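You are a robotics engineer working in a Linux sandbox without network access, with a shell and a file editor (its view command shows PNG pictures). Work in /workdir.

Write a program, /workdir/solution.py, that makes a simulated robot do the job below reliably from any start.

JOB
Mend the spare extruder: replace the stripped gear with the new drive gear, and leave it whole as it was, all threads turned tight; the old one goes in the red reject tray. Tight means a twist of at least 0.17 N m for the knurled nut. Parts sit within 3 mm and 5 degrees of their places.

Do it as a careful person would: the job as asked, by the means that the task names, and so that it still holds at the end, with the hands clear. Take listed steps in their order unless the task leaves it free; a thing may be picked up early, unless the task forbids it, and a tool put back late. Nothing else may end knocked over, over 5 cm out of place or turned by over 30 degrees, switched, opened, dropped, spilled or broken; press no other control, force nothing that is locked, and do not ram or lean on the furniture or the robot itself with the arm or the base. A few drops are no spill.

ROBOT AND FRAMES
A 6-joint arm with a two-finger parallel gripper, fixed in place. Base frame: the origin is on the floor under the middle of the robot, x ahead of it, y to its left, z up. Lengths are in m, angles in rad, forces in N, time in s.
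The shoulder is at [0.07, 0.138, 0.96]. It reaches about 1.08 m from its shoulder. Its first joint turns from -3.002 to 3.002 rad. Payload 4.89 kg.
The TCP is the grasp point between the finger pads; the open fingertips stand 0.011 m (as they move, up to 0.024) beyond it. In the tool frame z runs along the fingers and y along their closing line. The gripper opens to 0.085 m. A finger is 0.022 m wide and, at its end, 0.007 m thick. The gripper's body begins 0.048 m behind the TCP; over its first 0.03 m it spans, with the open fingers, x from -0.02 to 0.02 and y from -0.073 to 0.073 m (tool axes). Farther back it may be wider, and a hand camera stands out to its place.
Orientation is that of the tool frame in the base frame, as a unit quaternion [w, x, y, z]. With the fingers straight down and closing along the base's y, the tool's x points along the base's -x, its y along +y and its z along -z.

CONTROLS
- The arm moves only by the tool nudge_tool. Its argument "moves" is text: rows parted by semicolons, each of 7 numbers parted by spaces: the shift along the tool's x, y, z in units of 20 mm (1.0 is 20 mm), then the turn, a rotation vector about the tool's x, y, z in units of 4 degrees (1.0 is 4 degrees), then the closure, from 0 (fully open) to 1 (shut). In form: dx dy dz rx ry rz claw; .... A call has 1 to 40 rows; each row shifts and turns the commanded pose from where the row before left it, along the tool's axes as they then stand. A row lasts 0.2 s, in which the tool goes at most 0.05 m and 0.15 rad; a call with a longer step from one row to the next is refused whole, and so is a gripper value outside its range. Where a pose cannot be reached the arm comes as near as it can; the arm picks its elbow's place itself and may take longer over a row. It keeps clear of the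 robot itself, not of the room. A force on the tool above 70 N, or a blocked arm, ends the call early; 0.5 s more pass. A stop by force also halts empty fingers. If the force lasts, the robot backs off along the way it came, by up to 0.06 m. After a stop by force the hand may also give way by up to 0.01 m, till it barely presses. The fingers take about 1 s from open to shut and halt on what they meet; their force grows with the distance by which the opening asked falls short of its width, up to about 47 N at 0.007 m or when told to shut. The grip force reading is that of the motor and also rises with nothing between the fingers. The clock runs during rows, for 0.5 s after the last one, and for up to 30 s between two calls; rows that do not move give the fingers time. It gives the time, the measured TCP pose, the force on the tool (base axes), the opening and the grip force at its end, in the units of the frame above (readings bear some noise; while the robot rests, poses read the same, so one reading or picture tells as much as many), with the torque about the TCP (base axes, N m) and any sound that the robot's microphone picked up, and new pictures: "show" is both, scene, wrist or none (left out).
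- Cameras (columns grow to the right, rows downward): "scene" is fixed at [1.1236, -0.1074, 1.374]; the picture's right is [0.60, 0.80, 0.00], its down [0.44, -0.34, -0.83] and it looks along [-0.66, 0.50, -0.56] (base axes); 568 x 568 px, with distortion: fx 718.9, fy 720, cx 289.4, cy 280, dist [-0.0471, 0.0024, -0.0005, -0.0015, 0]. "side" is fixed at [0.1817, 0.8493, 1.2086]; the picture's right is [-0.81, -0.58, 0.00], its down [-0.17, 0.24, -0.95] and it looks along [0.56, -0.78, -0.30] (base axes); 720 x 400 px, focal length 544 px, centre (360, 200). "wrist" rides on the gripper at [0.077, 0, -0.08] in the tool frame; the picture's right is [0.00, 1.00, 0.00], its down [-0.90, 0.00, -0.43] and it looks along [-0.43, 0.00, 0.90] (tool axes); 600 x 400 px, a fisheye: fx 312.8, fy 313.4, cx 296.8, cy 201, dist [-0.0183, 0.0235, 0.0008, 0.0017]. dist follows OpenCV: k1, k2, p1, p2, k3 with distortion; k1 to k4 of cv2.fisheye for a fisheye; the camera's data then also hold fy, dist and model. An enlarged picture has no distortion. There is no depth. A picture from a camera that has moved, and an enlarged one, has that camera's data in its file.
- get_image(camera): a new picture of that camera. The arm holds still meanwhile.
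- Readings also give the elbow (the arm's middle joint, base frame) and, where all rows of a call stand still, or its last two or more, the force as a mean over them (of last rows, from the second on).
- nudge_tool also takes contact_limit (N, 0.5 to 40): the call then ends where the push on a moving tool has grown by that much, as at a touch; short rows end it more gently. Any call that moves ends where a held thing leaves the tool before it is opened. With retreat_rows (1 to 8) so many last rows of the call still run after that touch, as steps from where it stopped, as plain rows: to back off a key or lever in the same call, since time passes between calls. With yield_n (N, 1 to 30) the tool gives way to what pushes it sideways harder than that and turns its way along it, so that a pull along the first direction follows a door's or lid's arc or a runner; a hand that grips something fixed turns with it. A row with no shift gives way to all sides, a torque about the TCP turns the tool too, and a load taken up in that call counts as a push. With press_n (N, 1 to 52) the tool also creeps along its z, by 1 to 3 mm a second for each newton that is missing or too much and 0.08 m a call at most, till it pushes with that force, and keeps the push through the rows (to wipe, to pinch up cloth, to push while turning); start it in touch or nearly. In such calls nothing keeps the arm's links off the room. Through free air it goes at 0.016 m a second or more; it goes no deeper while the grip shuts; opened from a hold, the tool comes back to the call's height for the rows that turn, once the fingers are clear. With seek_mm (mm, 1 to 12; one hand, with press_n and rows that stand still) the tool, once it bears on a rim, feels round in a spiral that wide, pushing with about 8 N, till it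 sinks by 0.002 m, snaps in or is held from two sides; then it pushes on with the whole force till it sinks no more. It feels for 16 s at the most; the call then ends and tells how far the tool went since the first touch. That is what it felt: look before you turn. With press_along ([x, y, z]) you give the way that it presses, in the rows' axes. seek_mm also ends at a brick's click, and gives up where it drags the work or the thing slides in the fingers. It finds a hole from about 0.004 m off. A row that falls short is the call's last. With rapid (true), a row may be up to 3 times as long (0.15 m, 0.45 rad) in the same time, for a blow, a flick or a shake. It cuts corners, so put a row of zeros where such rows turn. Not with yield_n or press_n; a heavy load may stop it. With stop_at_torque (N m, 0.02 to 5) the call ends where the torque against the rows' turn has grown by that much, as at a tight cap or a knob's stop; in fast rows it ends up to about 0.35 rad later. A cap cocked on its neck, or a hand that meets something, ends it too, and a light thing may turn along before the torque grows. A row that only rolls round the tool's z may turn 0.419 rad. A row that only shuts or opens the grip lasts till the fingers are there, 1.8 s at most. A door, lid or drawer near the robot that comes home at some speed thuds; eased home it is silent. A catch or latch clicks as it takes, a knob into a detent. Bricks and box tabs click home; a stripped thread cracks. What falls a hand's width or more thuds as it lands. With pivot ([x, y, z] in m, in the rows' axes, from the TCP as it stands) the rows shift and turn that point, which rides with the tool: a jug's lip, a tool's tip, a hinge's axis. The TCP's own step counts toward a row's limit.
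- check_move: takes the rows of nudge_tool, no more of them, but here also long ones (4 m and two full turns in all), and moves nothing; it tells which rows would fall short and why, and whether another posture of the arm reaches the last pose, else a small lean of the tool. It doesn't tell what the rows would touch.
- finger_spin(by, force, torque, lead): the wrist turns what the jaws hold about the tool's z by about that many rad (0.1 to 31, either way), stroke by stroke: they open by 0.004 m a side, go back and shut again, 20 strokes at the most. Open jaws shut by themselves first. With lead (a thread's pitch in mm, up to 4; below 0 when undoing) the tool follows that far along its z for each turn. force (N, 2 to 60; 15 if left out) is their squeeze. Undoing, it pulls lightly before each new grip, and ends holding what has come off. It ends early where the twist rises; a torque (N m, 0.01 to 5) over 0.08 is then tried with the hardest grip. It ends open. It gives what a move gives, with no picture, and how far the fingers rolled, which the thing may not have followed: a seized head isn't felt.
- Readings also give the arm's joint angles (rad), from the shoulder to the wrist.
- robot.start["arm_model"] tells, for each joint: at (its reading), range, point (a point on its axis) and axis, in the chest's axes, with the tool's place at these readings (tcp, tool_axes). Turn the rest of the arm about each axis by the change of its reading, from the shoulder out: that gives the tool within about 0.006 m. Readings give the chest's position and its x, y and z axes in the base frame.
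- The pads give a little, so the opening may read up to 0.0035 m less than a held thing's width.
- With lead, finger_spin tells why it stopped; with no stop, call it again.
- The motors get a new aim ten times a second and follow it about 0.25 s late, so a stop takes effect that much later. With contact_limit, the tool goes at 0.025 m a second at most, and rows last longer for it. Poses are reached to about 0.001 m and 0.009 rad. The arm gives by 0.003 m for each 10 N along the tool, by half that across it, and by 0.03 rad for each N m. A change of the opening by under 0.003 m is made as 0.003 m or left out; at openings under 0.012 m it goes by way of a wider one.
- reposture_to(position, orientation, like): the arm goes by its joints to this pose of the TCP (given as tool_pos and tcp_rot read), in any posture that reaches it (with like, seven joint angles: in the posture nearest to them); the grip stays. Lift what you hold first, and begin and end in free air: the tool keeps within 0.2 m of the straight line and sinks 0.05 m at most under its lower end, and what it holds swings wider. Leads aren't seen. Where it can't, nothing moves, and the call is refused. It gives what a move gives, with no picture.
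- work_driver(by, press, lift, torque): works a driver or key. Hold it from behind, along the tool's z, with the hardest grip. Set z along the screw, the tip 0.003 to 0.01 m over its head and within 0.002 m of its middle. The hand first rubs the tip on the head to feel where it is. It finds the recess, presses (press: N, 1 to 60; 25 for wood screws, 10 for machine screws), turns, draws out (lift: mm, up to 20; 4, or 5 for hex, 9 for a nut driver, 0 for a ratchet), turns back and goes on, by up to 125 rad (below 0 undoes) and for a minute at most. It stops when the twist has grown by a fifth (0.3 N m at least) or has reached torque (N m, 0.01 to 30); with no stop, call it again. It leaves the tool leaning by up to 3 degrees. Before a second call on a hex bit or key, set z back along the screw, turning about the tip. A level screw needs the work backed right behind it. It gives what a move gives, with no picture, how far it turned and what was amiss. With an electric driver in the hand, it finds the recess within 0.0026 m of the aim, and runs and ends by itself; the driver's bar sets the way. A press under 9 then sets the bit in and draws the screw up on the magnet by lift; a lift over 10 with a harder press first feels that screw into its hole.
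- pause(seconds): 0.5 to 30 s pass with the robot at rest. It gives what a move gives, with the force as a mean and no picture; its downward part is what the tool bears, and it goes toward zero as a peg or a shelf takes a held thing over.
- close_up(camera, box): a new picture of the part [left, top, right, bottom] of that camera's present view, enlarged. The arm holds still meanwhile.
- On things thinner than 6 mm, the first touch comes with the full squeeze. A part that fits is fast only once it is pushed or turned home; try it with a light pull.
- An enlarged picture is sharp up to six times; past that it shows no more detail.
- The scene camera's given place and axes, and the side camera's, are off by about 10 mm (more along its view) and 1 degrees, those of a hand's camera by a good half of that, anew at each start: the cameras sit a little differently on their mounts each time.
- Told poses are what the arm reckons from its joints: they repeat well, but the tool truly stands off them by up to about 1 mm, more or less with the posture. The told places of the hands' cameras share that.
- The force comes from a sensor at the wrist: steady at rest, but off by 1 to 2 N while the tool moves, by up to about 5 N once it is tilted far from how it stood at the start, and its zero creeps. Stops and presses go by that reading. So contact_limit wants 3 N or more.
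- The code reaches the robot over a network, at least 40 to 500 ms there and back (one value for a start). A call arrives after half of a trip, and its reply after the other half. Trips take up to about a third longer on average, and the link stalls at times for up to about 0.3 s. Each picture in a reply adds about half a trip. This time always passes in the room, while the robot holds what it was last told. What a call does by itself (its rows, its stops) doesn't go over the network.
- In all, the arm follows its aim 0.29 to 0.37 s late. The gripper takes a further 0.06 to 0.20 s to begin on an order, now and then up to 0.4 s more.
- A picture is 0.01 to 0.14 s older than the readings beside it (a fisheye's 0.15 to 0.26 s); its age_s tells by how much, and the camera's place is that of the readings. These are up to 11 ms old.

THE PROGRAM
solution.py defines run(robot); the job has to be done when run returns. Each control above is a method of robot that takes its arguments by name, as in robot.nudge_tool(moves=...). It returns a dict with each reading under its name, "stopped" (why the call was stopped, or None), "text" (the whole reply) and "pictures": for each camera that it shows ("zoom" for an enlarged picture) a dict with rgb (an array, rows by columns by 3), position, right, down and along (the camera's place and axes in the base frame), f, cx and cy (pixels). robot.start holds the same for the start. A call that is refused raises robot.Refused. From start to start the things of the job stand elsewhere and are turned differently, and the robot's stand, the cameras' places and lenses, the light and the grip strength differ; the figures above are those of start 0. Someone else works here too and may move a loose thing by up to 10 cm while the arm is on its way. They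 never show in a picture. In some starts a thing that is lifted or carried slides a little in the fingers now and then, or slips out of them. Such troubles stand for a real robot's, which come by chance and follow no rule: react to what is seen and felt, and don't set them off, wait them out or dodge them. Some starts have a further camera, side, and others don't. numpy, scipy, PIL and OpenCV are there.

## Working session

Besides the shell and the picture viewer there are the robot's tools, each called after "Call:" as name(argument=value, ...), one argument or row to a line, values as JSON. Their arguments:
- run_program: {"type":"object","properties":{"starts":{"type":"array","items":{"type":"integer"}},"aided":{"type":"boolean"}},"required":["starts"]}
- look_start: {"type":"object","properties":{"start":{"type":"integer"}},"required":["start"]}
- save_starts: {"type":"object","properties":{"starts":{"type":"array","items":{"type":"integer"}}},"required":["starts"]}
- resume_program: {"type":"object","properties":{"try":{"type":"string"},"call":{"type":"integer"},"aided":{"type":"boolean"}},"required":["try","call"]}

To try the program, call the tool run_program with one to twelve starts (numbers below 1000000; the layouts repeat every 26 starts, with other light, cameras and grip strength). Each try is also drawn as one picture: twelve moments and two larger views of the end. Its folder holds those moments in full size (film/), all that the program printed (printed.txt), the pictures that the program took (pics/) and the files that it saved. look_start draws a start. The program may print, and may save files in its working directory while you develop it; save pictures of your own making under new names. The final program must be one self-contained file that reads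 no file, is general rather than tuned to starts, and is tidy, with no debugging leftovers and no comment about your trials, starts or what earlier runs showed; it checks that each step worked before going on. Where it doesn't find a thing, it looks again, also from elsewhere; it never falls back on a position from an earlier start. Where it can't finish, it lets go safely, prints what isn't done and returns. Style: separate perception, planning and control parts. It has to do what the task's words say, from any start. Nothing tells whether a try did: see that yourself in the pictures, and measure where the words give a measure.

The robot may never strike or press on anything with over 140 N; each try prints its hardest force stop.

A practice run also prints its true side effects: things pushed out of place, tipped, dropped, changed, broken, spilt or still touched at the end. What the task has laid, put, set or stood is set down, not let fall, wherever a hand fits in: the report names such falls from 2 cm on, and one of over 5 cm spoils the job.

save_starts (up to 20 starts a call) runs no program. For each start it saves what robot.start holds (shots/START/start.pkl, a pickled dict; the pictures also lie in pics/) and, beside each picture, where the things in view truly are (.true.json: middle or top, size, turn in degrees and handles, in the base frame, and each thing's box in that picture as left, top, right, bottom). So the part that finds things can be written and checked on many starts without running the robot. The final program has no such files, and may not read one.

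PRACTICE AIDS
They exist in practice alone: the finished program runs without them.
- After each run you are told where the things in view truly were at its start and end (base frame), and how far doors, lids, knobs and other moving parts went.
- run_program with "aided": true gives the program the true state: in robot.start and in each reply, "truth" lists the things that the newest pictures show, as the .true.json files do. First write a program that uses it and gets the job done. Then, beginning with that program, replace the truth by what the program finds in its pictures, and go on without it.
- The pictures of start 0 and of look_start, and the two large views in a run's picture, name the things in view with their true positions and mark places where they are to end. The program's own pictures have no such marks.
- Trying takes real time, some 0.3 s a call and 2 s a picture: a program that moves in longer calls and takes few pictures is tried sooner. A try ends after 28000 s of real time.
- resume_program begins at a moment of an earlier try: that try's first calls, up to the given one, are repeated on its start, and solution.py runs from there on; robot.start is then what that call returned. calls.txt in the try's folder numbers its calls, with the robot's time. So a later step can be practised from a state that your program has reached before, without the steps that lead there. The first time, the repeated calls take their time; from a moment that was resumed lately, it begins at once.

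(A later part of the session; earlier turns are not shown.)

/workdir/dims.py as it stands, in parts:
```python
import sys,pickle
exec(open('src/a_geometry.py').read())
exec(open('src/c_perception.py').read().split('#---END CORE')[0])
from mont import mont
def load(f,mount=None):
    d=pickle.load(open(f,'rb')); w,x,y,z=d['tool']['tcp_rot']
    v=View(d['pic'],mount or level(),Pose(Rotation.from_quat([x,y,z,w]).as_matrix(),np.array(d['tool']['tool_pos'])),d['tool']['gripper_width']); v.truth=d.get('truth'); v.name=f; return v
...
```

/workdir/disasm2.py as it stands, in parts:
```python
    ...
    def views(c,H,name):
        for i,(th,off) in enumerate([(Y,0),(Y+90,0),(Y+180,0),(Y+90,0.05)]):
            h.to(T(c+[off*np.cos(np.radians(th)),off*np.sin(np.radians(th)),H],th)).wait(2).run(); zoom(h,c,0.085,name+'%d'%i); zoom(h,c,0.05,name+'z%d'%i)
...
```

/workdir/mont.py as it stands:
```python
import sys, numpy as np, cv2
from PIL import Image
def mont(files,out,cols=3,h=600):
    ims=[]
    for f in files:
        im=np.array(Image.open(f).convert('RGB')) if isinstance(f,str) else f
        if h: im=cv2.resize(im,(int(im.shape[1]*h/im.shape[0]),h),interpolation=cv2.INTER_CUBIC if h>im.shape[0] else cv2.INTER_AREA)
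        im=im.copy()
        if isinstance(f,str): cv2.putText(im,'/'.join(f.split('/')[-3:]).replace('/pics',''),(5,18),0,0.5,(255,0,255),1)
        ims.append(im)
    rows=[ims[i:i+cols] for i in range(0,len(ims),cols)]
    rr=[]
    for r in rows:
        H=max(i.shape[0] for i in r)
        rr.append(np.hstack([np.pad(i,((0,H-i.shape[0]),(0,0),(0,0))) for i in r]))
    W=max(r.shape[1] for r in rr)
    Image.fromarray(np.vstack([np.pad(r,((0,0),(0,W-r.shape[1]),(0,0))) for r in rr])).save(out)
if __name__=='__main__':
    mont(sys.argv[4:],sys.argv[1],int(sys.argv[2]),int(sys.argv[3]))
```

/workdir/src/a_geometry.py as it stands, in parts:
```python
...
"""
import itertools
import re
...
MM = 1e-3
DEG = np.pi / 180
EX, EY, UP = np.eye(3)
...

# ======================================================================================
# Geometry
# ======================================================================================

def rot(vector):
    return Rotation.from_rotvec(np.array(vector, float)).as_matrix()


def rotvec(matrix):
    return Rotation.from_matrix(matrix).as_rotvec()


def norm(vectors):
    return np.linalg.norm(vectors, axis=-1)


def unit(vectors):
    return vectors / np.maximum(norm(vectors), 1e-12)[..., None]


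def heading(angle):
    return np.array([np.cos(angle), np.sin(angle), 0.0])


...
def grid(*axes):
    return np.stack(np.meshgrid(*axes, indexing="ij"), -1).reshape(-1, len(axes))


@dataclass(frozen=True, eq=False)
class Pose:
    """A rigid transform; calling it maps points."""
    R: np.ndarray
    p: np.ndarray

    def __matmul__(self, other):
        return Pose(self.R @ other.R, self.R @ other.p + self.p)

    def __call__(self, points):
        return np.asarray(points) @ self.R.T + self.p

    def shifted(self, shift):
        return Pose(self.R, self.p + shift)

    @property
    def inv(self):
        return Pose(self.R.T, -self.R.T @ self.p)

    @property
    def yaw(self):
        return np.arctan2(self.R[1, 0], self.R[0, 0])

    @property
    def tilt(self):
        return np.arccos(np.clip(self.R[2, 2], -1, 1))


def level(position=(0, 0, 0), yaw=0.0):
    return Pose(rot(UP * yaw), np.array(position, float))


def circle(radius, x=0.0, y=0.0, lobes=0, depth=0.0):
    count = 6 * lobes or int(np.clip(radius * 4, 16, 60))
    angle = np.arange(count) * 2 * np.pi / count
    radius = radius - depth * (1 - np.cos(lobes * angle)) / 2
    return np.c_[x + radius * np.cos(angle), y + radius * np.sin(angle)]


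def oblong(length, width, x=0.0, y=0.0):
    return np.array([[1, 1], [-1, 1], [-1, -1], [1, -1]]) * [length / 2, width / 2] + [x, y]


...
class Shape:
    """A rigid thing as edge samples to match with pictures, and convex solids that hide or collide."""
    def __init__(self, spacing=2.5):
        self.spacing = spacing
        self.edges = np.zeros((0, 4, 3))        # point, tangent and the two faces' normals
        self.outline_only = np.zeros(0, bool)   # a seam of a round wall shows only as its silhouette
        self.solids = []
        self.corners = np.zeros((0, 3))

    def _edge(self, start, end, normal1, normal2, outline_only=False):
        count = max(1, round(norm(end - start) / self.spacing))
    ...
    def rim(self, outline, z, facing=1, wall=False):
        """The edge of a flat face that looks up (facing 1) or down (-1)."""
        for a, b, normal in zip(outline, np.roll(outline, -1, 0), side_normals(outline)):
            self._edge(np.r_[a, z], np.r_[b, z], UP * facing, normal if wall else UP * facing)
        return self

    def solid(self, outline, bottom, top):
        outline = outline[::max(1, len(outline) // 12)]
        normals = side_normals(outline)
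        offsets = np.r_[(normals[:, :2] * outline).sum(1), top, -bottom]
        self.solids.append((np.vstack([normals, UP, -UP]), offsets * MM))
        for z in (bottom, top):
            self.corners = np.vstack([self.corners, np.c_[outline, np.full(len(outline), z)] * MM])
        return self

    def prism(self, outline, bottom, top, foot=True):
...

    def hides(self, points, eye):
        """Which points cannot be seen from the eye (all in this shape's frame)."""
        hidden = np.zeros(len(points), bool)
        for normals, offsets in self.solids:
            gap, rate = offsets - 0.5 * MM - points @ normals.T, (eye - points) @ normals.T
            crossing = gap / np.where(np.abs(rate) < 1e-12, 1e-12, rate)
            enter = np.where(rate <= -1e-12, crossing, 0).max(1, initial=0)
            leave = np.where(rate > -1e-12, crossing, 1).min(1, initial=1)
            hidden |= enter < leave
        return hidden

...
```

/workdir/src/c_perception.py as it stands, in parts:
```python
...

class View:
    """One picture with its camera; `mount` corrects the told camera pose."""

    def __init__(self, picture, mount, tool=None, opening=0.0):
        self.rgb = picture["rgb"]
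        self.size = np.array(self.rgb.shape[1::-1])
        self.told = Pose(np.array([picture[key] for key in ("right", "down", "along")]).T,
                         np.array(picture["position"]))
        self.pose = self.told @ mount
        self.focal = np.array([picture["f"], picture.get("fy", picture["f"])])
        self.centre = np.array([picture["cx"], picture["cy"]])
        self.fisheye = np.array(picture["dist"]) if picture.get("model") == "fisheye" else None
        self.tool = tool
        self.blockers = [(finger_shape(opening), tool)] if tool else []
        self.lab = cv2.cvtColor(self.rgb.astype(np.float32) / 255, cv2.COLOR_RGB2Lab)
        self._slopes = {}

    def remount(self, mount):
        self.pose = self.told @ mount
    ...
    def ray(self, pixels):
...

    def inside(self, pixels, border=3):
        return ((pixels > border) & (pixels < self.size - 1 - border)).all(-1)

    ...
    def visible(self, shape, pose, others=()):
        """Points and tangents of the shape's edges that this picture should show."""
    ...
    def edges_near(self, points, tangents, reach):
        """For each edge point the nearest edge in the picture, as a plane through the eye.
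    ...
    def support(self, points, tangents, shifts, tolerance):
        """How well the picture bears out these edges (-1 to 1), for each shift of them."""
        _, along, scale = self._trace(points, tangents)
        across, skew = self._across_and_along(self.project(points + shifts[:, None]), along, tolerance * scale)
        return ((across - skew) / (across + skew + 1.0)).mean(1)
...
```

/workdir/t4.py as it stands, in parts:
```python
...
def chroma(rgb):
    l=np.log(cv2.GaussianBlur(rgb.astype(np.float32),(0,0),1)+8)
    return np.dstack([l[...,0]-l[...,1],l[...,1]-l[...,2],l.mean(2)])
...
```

View /workdir/v/a.png

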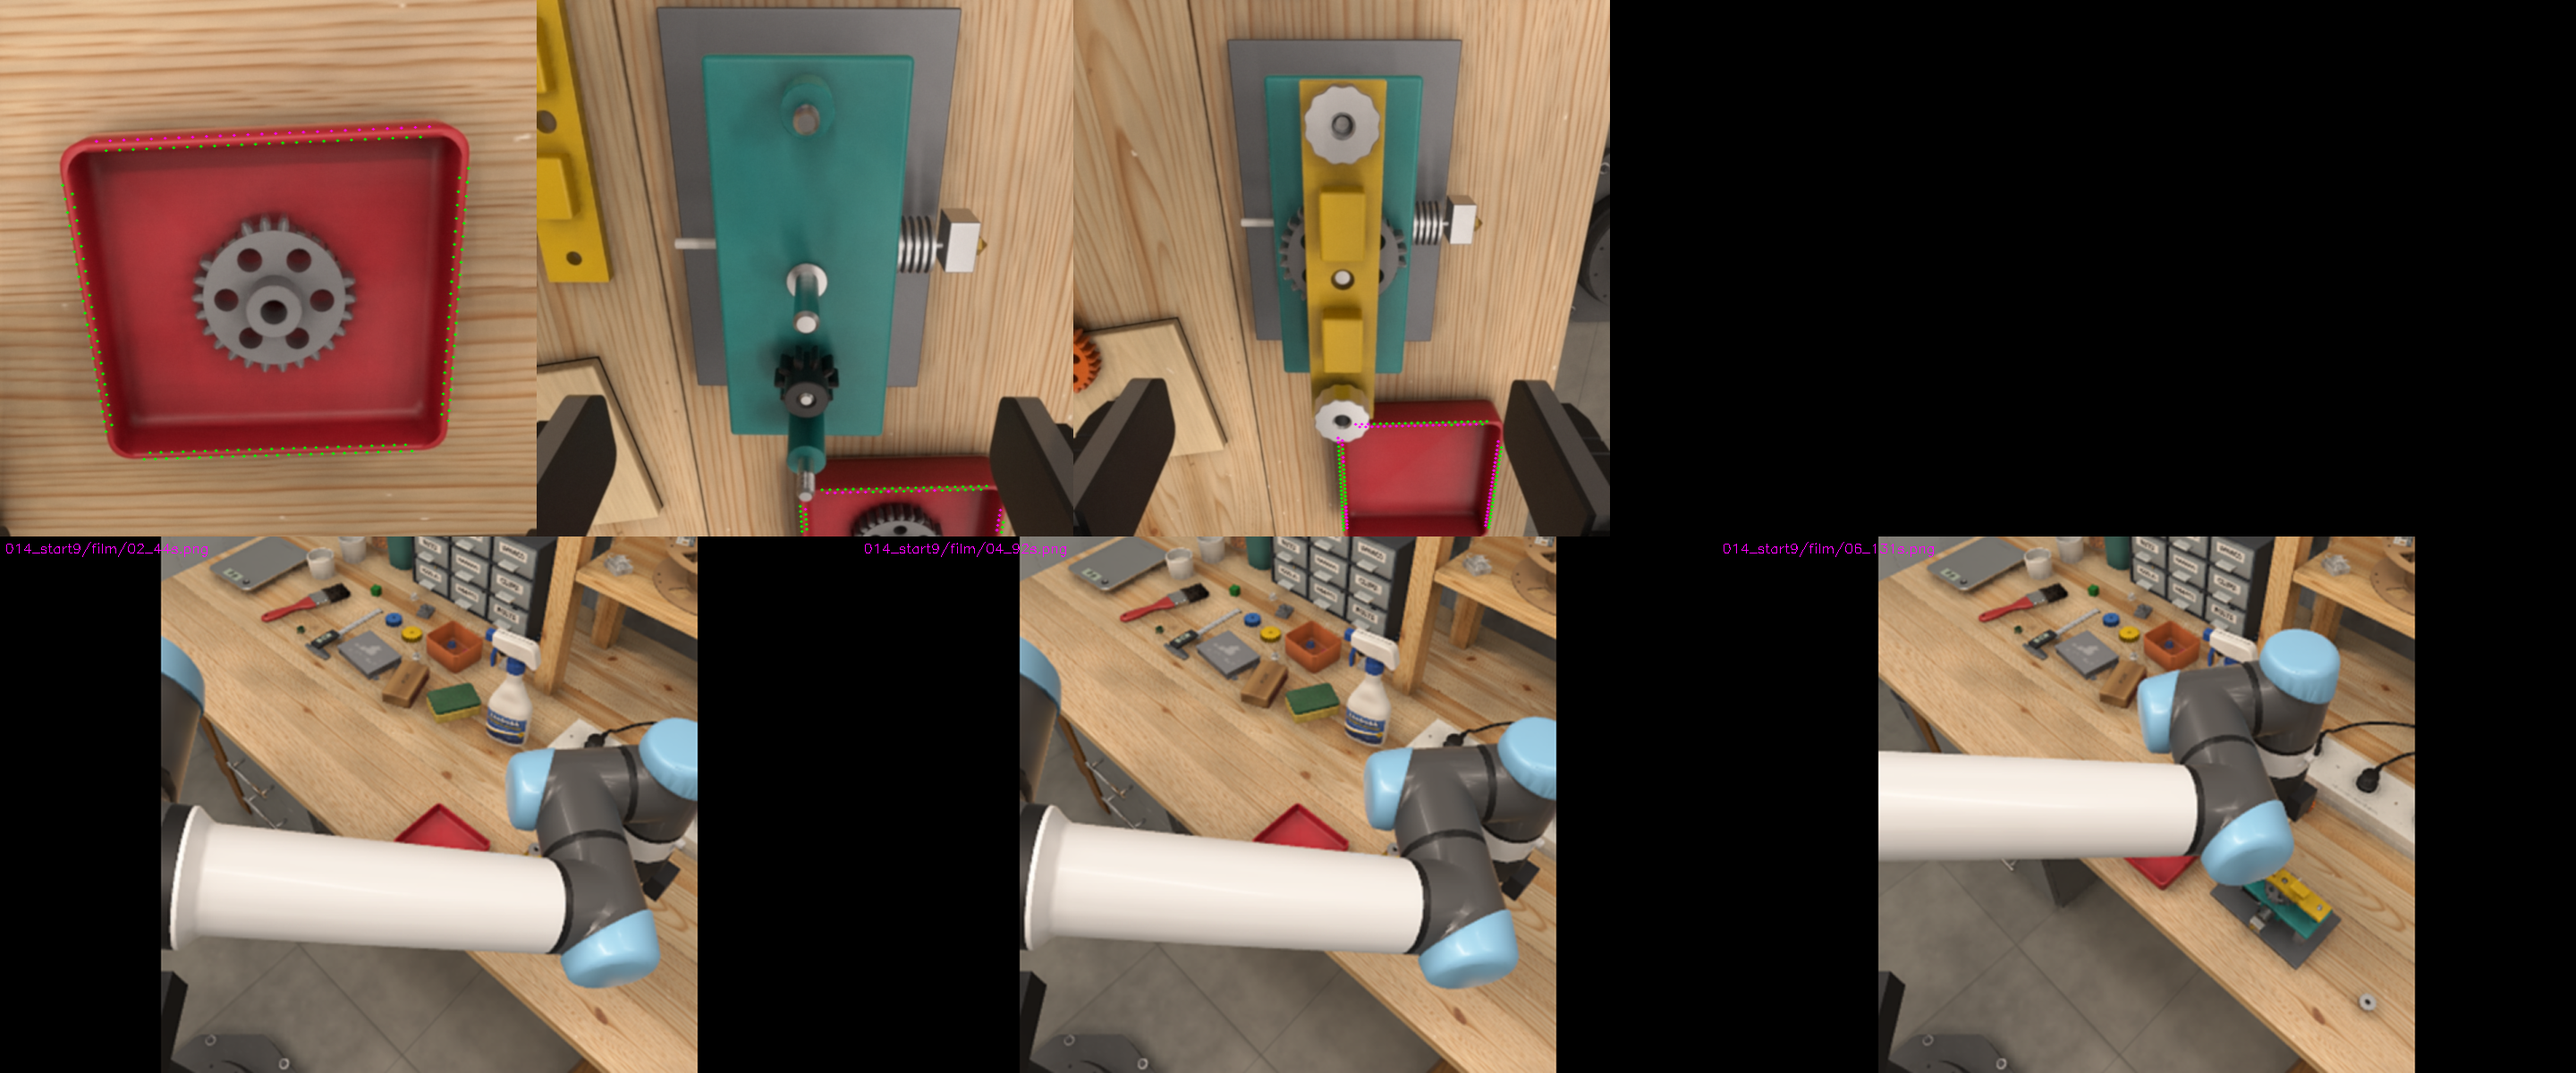

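```bash
cd /workdir && python3 - <<'E'
s=open('src/a_geometry.py').read()
s=s.replace('''        self.corners = np.zeros((0, 3))

''','''        self.skin = np.zeros((0, 3))            # points along the solids' edges

''')
s=s.replace('''        for z in (bottom, top):
            self.corners = np.vstack([self.corners, np.c_[outline, np.full(len(outline), z)] * MM])
        return self
''','''        ring = np.vstack([np.linspace(a, b, int(norm(b - a) / 12) + 1, endpoint=False)
                          for a, b in zip(outline, np.roll(outline, -1, 0))])
        for z in np.linspace(bottom, top, int((top - bottom) / 20) + 2):
            self.skin = np.vstack([self.skin, np.c_[ring, np.full(len(ring), z)] * MM])
        return self
''')
s=s.replace('''    def hides(self, points, eye):''','''    @property
    def middle(self):
        return (self.skin.min(0) + self.skin.max(0)) / 2

    @property
    def radius(self):
        return norm(self.skin - self.middle).max()

    def hides(self, points, eye):''')
s+='''

# The assembly's frame has its origin on the bench under the shaft, with x along the studs (mm).
GEAR_SEAT, COVER_SEAT, NUT_SEAT, NUT_HEIGHT = 60, 82, 89, 14
SHAFT_TIP, STUD_TIP, STUD_X = 87.3, 97.2, 60
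TRAY_FLOOR = 4
THREAD_PITCH = 1 * MM
TOOTH_PITCH = 2 * np.pi / 26


def frame_shape():
    """The extruder without its loose parts; hot end and pinion are allowed for on either side."""
    shape = Shape(4).prism(oblong(170, 110), 0, 9.8).prism(oblong(143.8, 61.7), 51.5, 57)
    shape.solid(oblong(130, 46), 10, 51.5).solid(oblong(24, 136), 24, 48)
    shape.rim(circle(6.95), GEAR_SEAT).rim(circle(2.85), SHAFT_TIP).solid(circle(4), 57, SHAFT_TIP - 1)
    for side in (1, -1):
        shape.prism(circle(7, side * STUD_X), 57, COVER_SEAT, foot=False)
        shape.rim(circle(2, side * STUD_X), STUD_TIP).solid(circle(3, side * STUD_X), COVER_SEAT, STUD_TIP - 1)
        shape.solid(circle(8.5, side * 36), 57, 77)
    return shape


def cover_shape():
    shape = Shape(3).prism(oblong(144.1, 28), 0.2, 6.9)
    for x, radius in ((-STUD_X, 3.3), (0, 4.5), (STUD_X, 3.3)):
        shape.rim(circle(radius, x), 7).rim(circle(radius, x), 0, -1)
    for x in (-25, 25):
        shape.prism(oblong(25.4, 15.6, x), 7, 16.5, foot=False)
    return shape


def nut_shape():
    knurl = circle(11.9, lobes=12, depth=0.78)
    shape = Shape(2).rim(knurl, NUT_HEIGHT, wall=True).rim(knurl, 4, -1, wall=True)
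    shape.rim(circle(4.15), NUT_HEIGHT).rim(circle(4.15), 0, -1).rim(circle(7), 0, -1, wall=True)
    return shape.solid(circle(11.5), 4, NUT_HEIGHT).solid(circle(7), 0, 4)


def gear_shape():
    shape = Shape(2.5).prism(circle(9), 10, 20.6, foot=False).rim(circle(4.35), 20.6).rim(circle(4.35), 0, -1)
    for z, facing in ((10, 1), (0, -1)):
        shape.rim(circle(23.8), z, facing)
        for angle in np.arange(6) * 60 * DEG:
            shape.rim(circle(4.15, *16 * heading(angle)[:2]), z, facing)
    return shape.solid(circle(23.8), 0, 10).solid(circle(27.7), 0.5, 7)


def tray_shape():
    shape = Shape(4).rim(oblong(119.4, 109.6), 24).rim(oblong(114.5, 104.2), 24)
    shape.solid(oblong(119, 109), 0, TRAY_FLOOR)
    for side in (1, -1):
        shape.solid(oblong(3, 109, side * 58.5), 0, 23.5).solid(oblong(119, 3, 0, side * 53.5), 0, 23.5)
    return shape


@dataclass(frozen=True)
class Jaw:
    """A way to pinch a part (mm, in its frame): where, along which axis, and how far up the pads."""
    point: tuple
    axis: tuple
    width: float
    depth: float


@dataclass(frozen=True, eq=False)
class Kind:
    shape: Shape
    symmetry: float         # the turn about its z after which it looks the same
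    rolls: tuple = (0,)     # the tilts, in degrees, at which it can come to rest
    jaws: tuple = ()

    @property
    def round(self):
        return self.symmetry < np.pi


FRAME = Kind(frame_shape(), np.pi)
TRAY = Kind(tray_shape(), np.pi)
NUT = Kind(nut_shape(), 30 * DEG, (0, 180, 90, 35), (Jaw((0, 0, 9), (0, 1, 0), 24, 7),))
GEAR = Kind(gear_shape(), 60 * DEG, (0, 18, 180, 150, 90, 40),
            (Jaw((0, 0, 15.5), (0, 1, 0), 18, 4.5), Jaw((0, 0, 5), (0, 1, 0), 55, 4)))
COVER = Kind(cover_shape(), np.pi, (0, 180, 90, 121, 30),
             (*(Jaw((x, 0, 3.5), (0, 1, 0), 28, 2.6) for x in (0, 25, -25)),
              *(Jaw((x, 0, 8.5), (0, 0, 1), 17, 2) for x in (25, -25))))


@dataclass(eq=False)
class Part:
    name: str
    kind: Kind
    colour: str = None      # none for bare metal
    seat: Pose = None       # its place on the extruder's frame
    pose: Pose = None       # where it was last known to be
    mounted: bool = False

    @property
    def shape(self):
        return self.kind.shape

    @property
    def middle(self):
        return self.pose(self.shape.middle)
'''
open('src/a_geometry.py','w').write(s)

s=open('src/c_perception.py').read().split('#---END CORE')[0]
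s='''

# ======================================================================================
# Perception
# ======================================================================================
'''+s
s=s.replace('''class View:''','''# Colours by the log ratios red/green (u) and green/blue (v), which shade hardly changes.
COLOURS = {
    "teal": lambda u, v: (u < -0.35) & (np.abs(v) < 0.3),
    "yellow": lambda u, v: (v > 0.65) & (u > 0) & (u < 0.45 * v),
    "orange": lambda u, v: (u > 0.45) & (v > 0.35) & (v < 2.2 * u),
    "red": lambda u, v: (u > 0.5) & (v < 0.2),
}


class View:''')
s=s.replace('''        self._slopes = {}

    def remount''','''        log = np.log(cv2.GaussianBlur(self.rgb.astype(np.float32), (0, 0), 1) + 8)
        self.chroma = log[..., :2] - log[..., 1:]
        self._slopes = {}

    def mask(self, colour):
        bright = self.lab[..., 0] > 8
        return (COLOURS[colour](self.chroma[..., 0], self.chroma[..., 1]) & bright).astype(np.uint8)

    def only(self, colour):
        """This view with nothing in it but the patches of one colour."""
        plain = copy.copy(self)
        plain.lab, plain._slopes = np.dstack([self.mask(colour) * np.float32(50)] * 3), {}
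        return plain

    def remount''')
s=s.replace('''    def inside(self''','''    def on_plane(self, pixels, height):
        rays = self.ray(pixels)
        return self.pose.p + rays * ((height - self.pose.p[2]) / np.minimum(rays[..., 2:], -0.05))

    def inside(self''')
s+='''

@dataclass
class Patch:
    """A patch of colour, laid onto a level plane."""
    centre: np.ndarray
    yaw: float
    length: float
    width: float
    eye: np.ndarray


def patches(view, mask, height):
    mask = cv2.morphologyEx(mask, cv2.MORPH_CLOSE, np.ones((3, 3), np.uint8))
    found = []
    for contour in cv2.findContours(mask, cv2.RETR_EXTERNAL, cv2.CHAIN_APPROX_NONE)[0]:
        if cv2.contourArea(contour) >= 30:
            flat = view.on_plane(contour[:, 0].astype(float), height)[:, :2]
            centre, (a, b), angle = cv2.minAreaRect((flat / MM).astype(np.float32))
            found.append(Patch(np.r_[np.array(centre) * MM, height], (angle + 90 * (b > a)) * DEG,
                               max(a, b) * MM, min(a, b) * MM, view.pose.p))
    return found


def spot_extruder(view, bench):
    """The yellow cover that lies over a teal plate, as a patch; None if the view has none."""
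    plates = [p for p in patches(view, view.mask("teal"), bench + 57 * MM) if 0.04 < p.length < 0.22]
    covers = [p for p in patches(view, view.mask("yellow"), bench + NUT_SEAT * MM) if 0.06 < p.length < 0.2
              and any(norm(p.centre[:2] - plate.centre[:2]) < 0.09 for plate in plates)]
    return max(covers, key=lambda p: p.length, default=None)


def twists(turns=(), shifts=()):
    """The motions open to a fit, as columns of (rotation vector, shift)."""
    return np.array([*(np.r_[axis, 0, 0, 0] for axis in turns), *(np.r_[0, 0, 0, axis] for axis in shifts)]).T


FREE = twists(np.eye(3), np.eye(3))
SLIDING = twists([UP], [EX, EY])


def fit(shape, pose, views, freedom, reaches, others=(), mount=None, mount_freedom=None):
    """Move the pose, and the camera's mount if given, till the shape's edges lie on the pictures'."""
    for reach in reaches:
        pivot, rows = pose(shape.middle), []
        for view in views:
            if mount:
                view.remount(mount)
            points, tangents = view.visible(shape, pose, others)
            if len(points) < 10:
                continue
            normals, misses, weights = view.edges_near(points, tangents, reach * MM)
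            slopes = np.c_[np.cross(points - pivot, normals), normals] @ freedom
            if mount:
                camera = np.c_[np.cross(points - view.pose.p, normals) @ view.pose.R, normals @ view.pose.R]
                slopes = np.c_[slopes, -camera @ mount_freedom]
            rows.append((slopes, misses, weights))
        if not rows:
            break
        slopes, misses, weights = (np.concatenate(column) for column in zip(*rows))
        damping = np.diag(1e-3 * (slopes ** 2).mean(0) + 1e-7)
        step = np.zeros(slopes.shape[1])
        for _ in range(5):
            trust = weights / (1 + ((misses + slopes @ step) / (0.3 * reach * MM)) ** 2) ** 2
            step = -np.linalg.solve(slopes.T @ (slopes * trust[:, None]) + damping, slopes.T @ (trust * misses))
        twist = freedom @ step[:freedom.shape[1]]
        pose = Pose(rot(twist[:3]), pivot + twist[3:]) @ pose.shifted(-pivot)
        if mount:
            twist = mount_freedom @ step[freedom.shape[1]:]
            mount = mount @ Pose(rot(twist[:3]), twist[3:])
    return (pose, mount) if mount else pose


def score(shape, pose, views, others=()):
    """How well the worst of the views bears out the pose."""
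    scores = []
    for view in views:
        points, tangents = view.visible(shape, pose, others)
        scores.append(view.support(points, tangents, np.zeros((1, 3)), 0.3 * MM)[0] if len(points) >= 25 else 0)
    return min(scores)


def best_pose(shape, guesses, shifts, tolerance, views, freedom, others=()):
    """Try each guess at each shift, fit the most promising ones, and give the best with its score."""
    ranked = []
    for guess in guesses:
        total = np.zeros(len(shifts))
        for view in views:
            points, tangents = view.visible(shape, guess, others)
            if len(points) >= 25:
                few = np.linspace(0, len(points) - 1, min(len(points), 80)).astype(int)
                total += view.support(points[few], tangents[few], shifts, tolerance)
        ranked.append((total.max(), guess.shifted(shifts[total.argmax()])))
    ranked.sort(key=lambda entry: -entry[0])
    reaches = np.maximum(np.array([2, 1.5, 1, 0.7, 0.5, 0, 0]) * tolerance / MM, 0.7)
    fitted = [fit(shape, pose, views, freedom, reaches, others) for _, pose in ranked[:6]]
    return max(((pose, score(shape, pose, views, others)) for pose in fitted), key=lambda entry: entry[1])


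def spins(kind, pose, step=10 * DEG):
    """A round part's pose at each turn about its own axis that looks different."""
    return [pose @ level(yaw=a) for a in np.arange(0, kind.symmetry - 1e-6, step)] if kind.round else [pose]


def cube(half, step, half_z=None):
    def axis(extent):
        return np.arange(-round(extent / step), round(extent / step) + 1) * step
    return grid(axis(half), axis(half), axis(half if half_z is None else half_z))


def track(kind, pose, views, others):
    """The pose of a part that still rests about where it was, with its score."""
    return best_pose(kind.shape, spins(kind, pose), cube(4 * MM, MM, 0), MM, views, SLIDING, others)


def attitudes(kind, roll, yaw):
    """The ways in which a part may lie at this tilt; a long one lies near the given yaw."""
    if kind.round:
        bearings = [0] if roll in (0, 180) else np.arange(0, 360, 45 if roll < 30 else 20) * DEG
        return [pose for bearing in bearings
                for pose in spins(kind, level(yaw=bearing) @ Pose(rot(EX * roll * DEG), np.zeros(3)), 15 * DEG)]
    pitches = (0, 7, -7, 15, -15, 25, -25) if kind.jaws else (0,)
    return [Pose(rot(UP * (yaw + turn * DEG)) @ rot(EY * pitch * DEG) @ rot(EX * side * DEG), np.zeros(3))
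            for turn in (0, 4, -4, 8, -8) for pitch in pitches for side in {roll % 360, -roll % 360}]


def locate(kind, near, yaw, views, others):
    """The pose of a part that lies anyhow with its middle near the given point, with its score."""
    best = None, 0.0
    for roll in kind.rolls:
        guesses = [pose.shifted(near - pose(kind.shape.middle)) for pose in attitudes(kind, roll, yaw)]
        found = best_pose(kind.shape, guesses, cube(12 * MM, 3 * MM), 2 * MM, views, FREE, others)
        best = max(best, found, key=lambda entry: entry[1])
        if best[1] > SURE:
            break
    return best


SEEN, SURE = 0.36, 0.5      # scores from which a pose is believed, and from which none better is sought


def assembly(frame):
    """The closed extruder's loose parts, as things that hide others."""
    nuts = [(NUT.shape, frame @ level([x * MM, 0, NUT_SEAT * MM])) for x in (-STUD_X, STUD_X)]
    return [(GEAR.shape, frame @ level(UP * GEAR_SEAT * MM)), *nuts,
            (COVER.shape, frame @ level(UP * COVER_SEAT * MM))]


def calibrate(views, cover_patch):
    """The frame's pose and the camera's mount, from views of the closed extruder at several yaws."""
    cover, mount = level(cover_patch.centre - UP * 7 * MM, cover_patch.yaw), level()
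    upright = twists([UP], np.eye(3))
    sideways = twists(shifts=[EX, unit(np.cross(EX, views[0].told.R.T @ views[0].tool.R[:, 2]))])
    outline = Shape(3).prism(oblong(144, 28), 0, 7)
    cover, mount = fit(outline, cover, [view.only("yellow") for view in views], upright,
                       (16, 16, 12, 10, 8, 6, 4, 3), (), mount, sideways)
    frame = cover @ level(-UP * COVER_SEAT * MM)
    return fit(FRAME.shape, frame, views, upright, (5, 4, 3, 3, 2, 2, 1.5, 1, 1), assembly(frame), mount,
               np.c_[twists(np.eye(3)), sideways])
'''
open('src/c_perception.py','w').write(s)
s=open('src/a_geometry.py').read().replace('import itertools','import copy\nimport itertools'); open('src/a_geometry.py','w').write(s)
E
cat > t6.py <<'E'
exec(open('dims.py').read())
import time
V=[load(f'runs/013_start9/asm{i}.pkl') for i in range(3)]
for b in (0.82,0.80,0.84):
    for v in V: v.remount(level())
    p=spot_extruder(V[1],b); print(p)
    t=time.time(); F,M=calibrate(V,p); print(F.p,F.yaw/DEG,rotvec(M.R)/DEG,M.p/MM,score(FRAME.shape,F,V,assembly(F)),time.time()-t)
M=Pose(*pickle.load(open('m9.pkl','rb'))); R='runs/014_start9/'
V=[load(R+f'new{i}.pkl',M) for i in range(2)]
t=time.time(); P,s=locate(GEAR,np.array([0.82,0.40,0.832]),0,V,()); print(P.p,P.tilt/DEG,s,time.time()-t)
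t=time.time(); P,s=locate(GEAR,np.array([0.78,0.37,0.832]),0,V,()); print(P.p,P.tilt/DEG,s,time.time()-t)
t=time.time(); P,s=locate(NUT,np.array([0.81,0.40,0.832]),0,V,()); print(P.p,P.tilt/DEG,s,time.time()-t)
V=[load(R+f'openz{i}.pkl',M) for i in range(2)]
t=time.time(); P,s=locate(GEAR,np.array([0.745,0.215,0.892]),0,V,()); print(P.p,P.tilt/DEG,s,time.time()-t)
V=[load(R+f'nut_table0.pkl',M)]
t=time.time(); P,s=track(NUT,level([0.85,0.06,0.82]),V,()); print(P.p,P.tilt/DEG,s,time.time()-t)
V=[load(R+f'cover_table0.pkl',M)]
t=time.time(); P,s=track(COVER,level([0.85,0.25,0.82],-47*DEG),V,()); print(P.p,P.tilt/DEG,s,time.time()-t)
E
python3 t6.py
```

```text
Patch(centre=array([0.74557135, 0.21404105, 0.909     ]), yaw=2.318578271901357, length=0.1457669219970703, width=0.03138536071777344, eye=array([0.6877, 0.1586, 1.0686]))
[0.74274851 0.21155845 0.82276585] 123.91168144095623 [-0.32273036 -4.44957536  7.83606009] [14.78458904 -3.67981222 -1.70820642] 0.552527864875083 0.26108455657958984
Patch(centre=array([0.75282336, 0.22098853, 0.889     ]), yaw=2.318578538217466, length=0.164033447265625, width=0.03531836318969726, eye=array([0.6877, 0.1586, 1.0686]))
[0.74274886 0.21155951 0.82276044] 123.97531257882012 [-0.31937153 -4.42342227  7.77708905] [14.69903847 -3.68086595 -1.70985933] 0.5483170054117479 0.21046686172485352
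Patch(centre=array([0.73831927, 0.20709358, 0.929     ]), yaw=2.3185787379545477, length=0.1275003662109375, width=0.027452329635620117, eye=array([0.6877, 0.1586, 1.0686]))
[0.74274931 0.21155908 0.82276641] 123.99560054682364 [-0.3231675  -4.41466473  7.75874471] [14.67162354 -3.69947615 -1.71888234] 0.5590563467497112 0.18892383575439453
[0.81276663 0.40635239 0.82889992] 0.2256465717894814 0.6633581412160471 0.17466497421264648
[0.78098125 0.36400616 0.83483588] 34.18736296468588 0.09793116468883839 3.3493592739105225
[0.81274624 0.40610932 0.84958651] 178.78153984160636 0.22760110166181807 1.1568167209625244
[0.74278121 0.2111565  0.88010004] 0.10743050641561545 0.6028045912894583 0.16786742210388184
[0.84884156 0.06104488 0.82      ] 1.2074182697257333e-06 0.6340183799946744 0.04566073417663574
[0.84975022 0.24973441 0.82      ] 1.7075472925031877e-06 0.7583121251325021 0.01856827735900879
```

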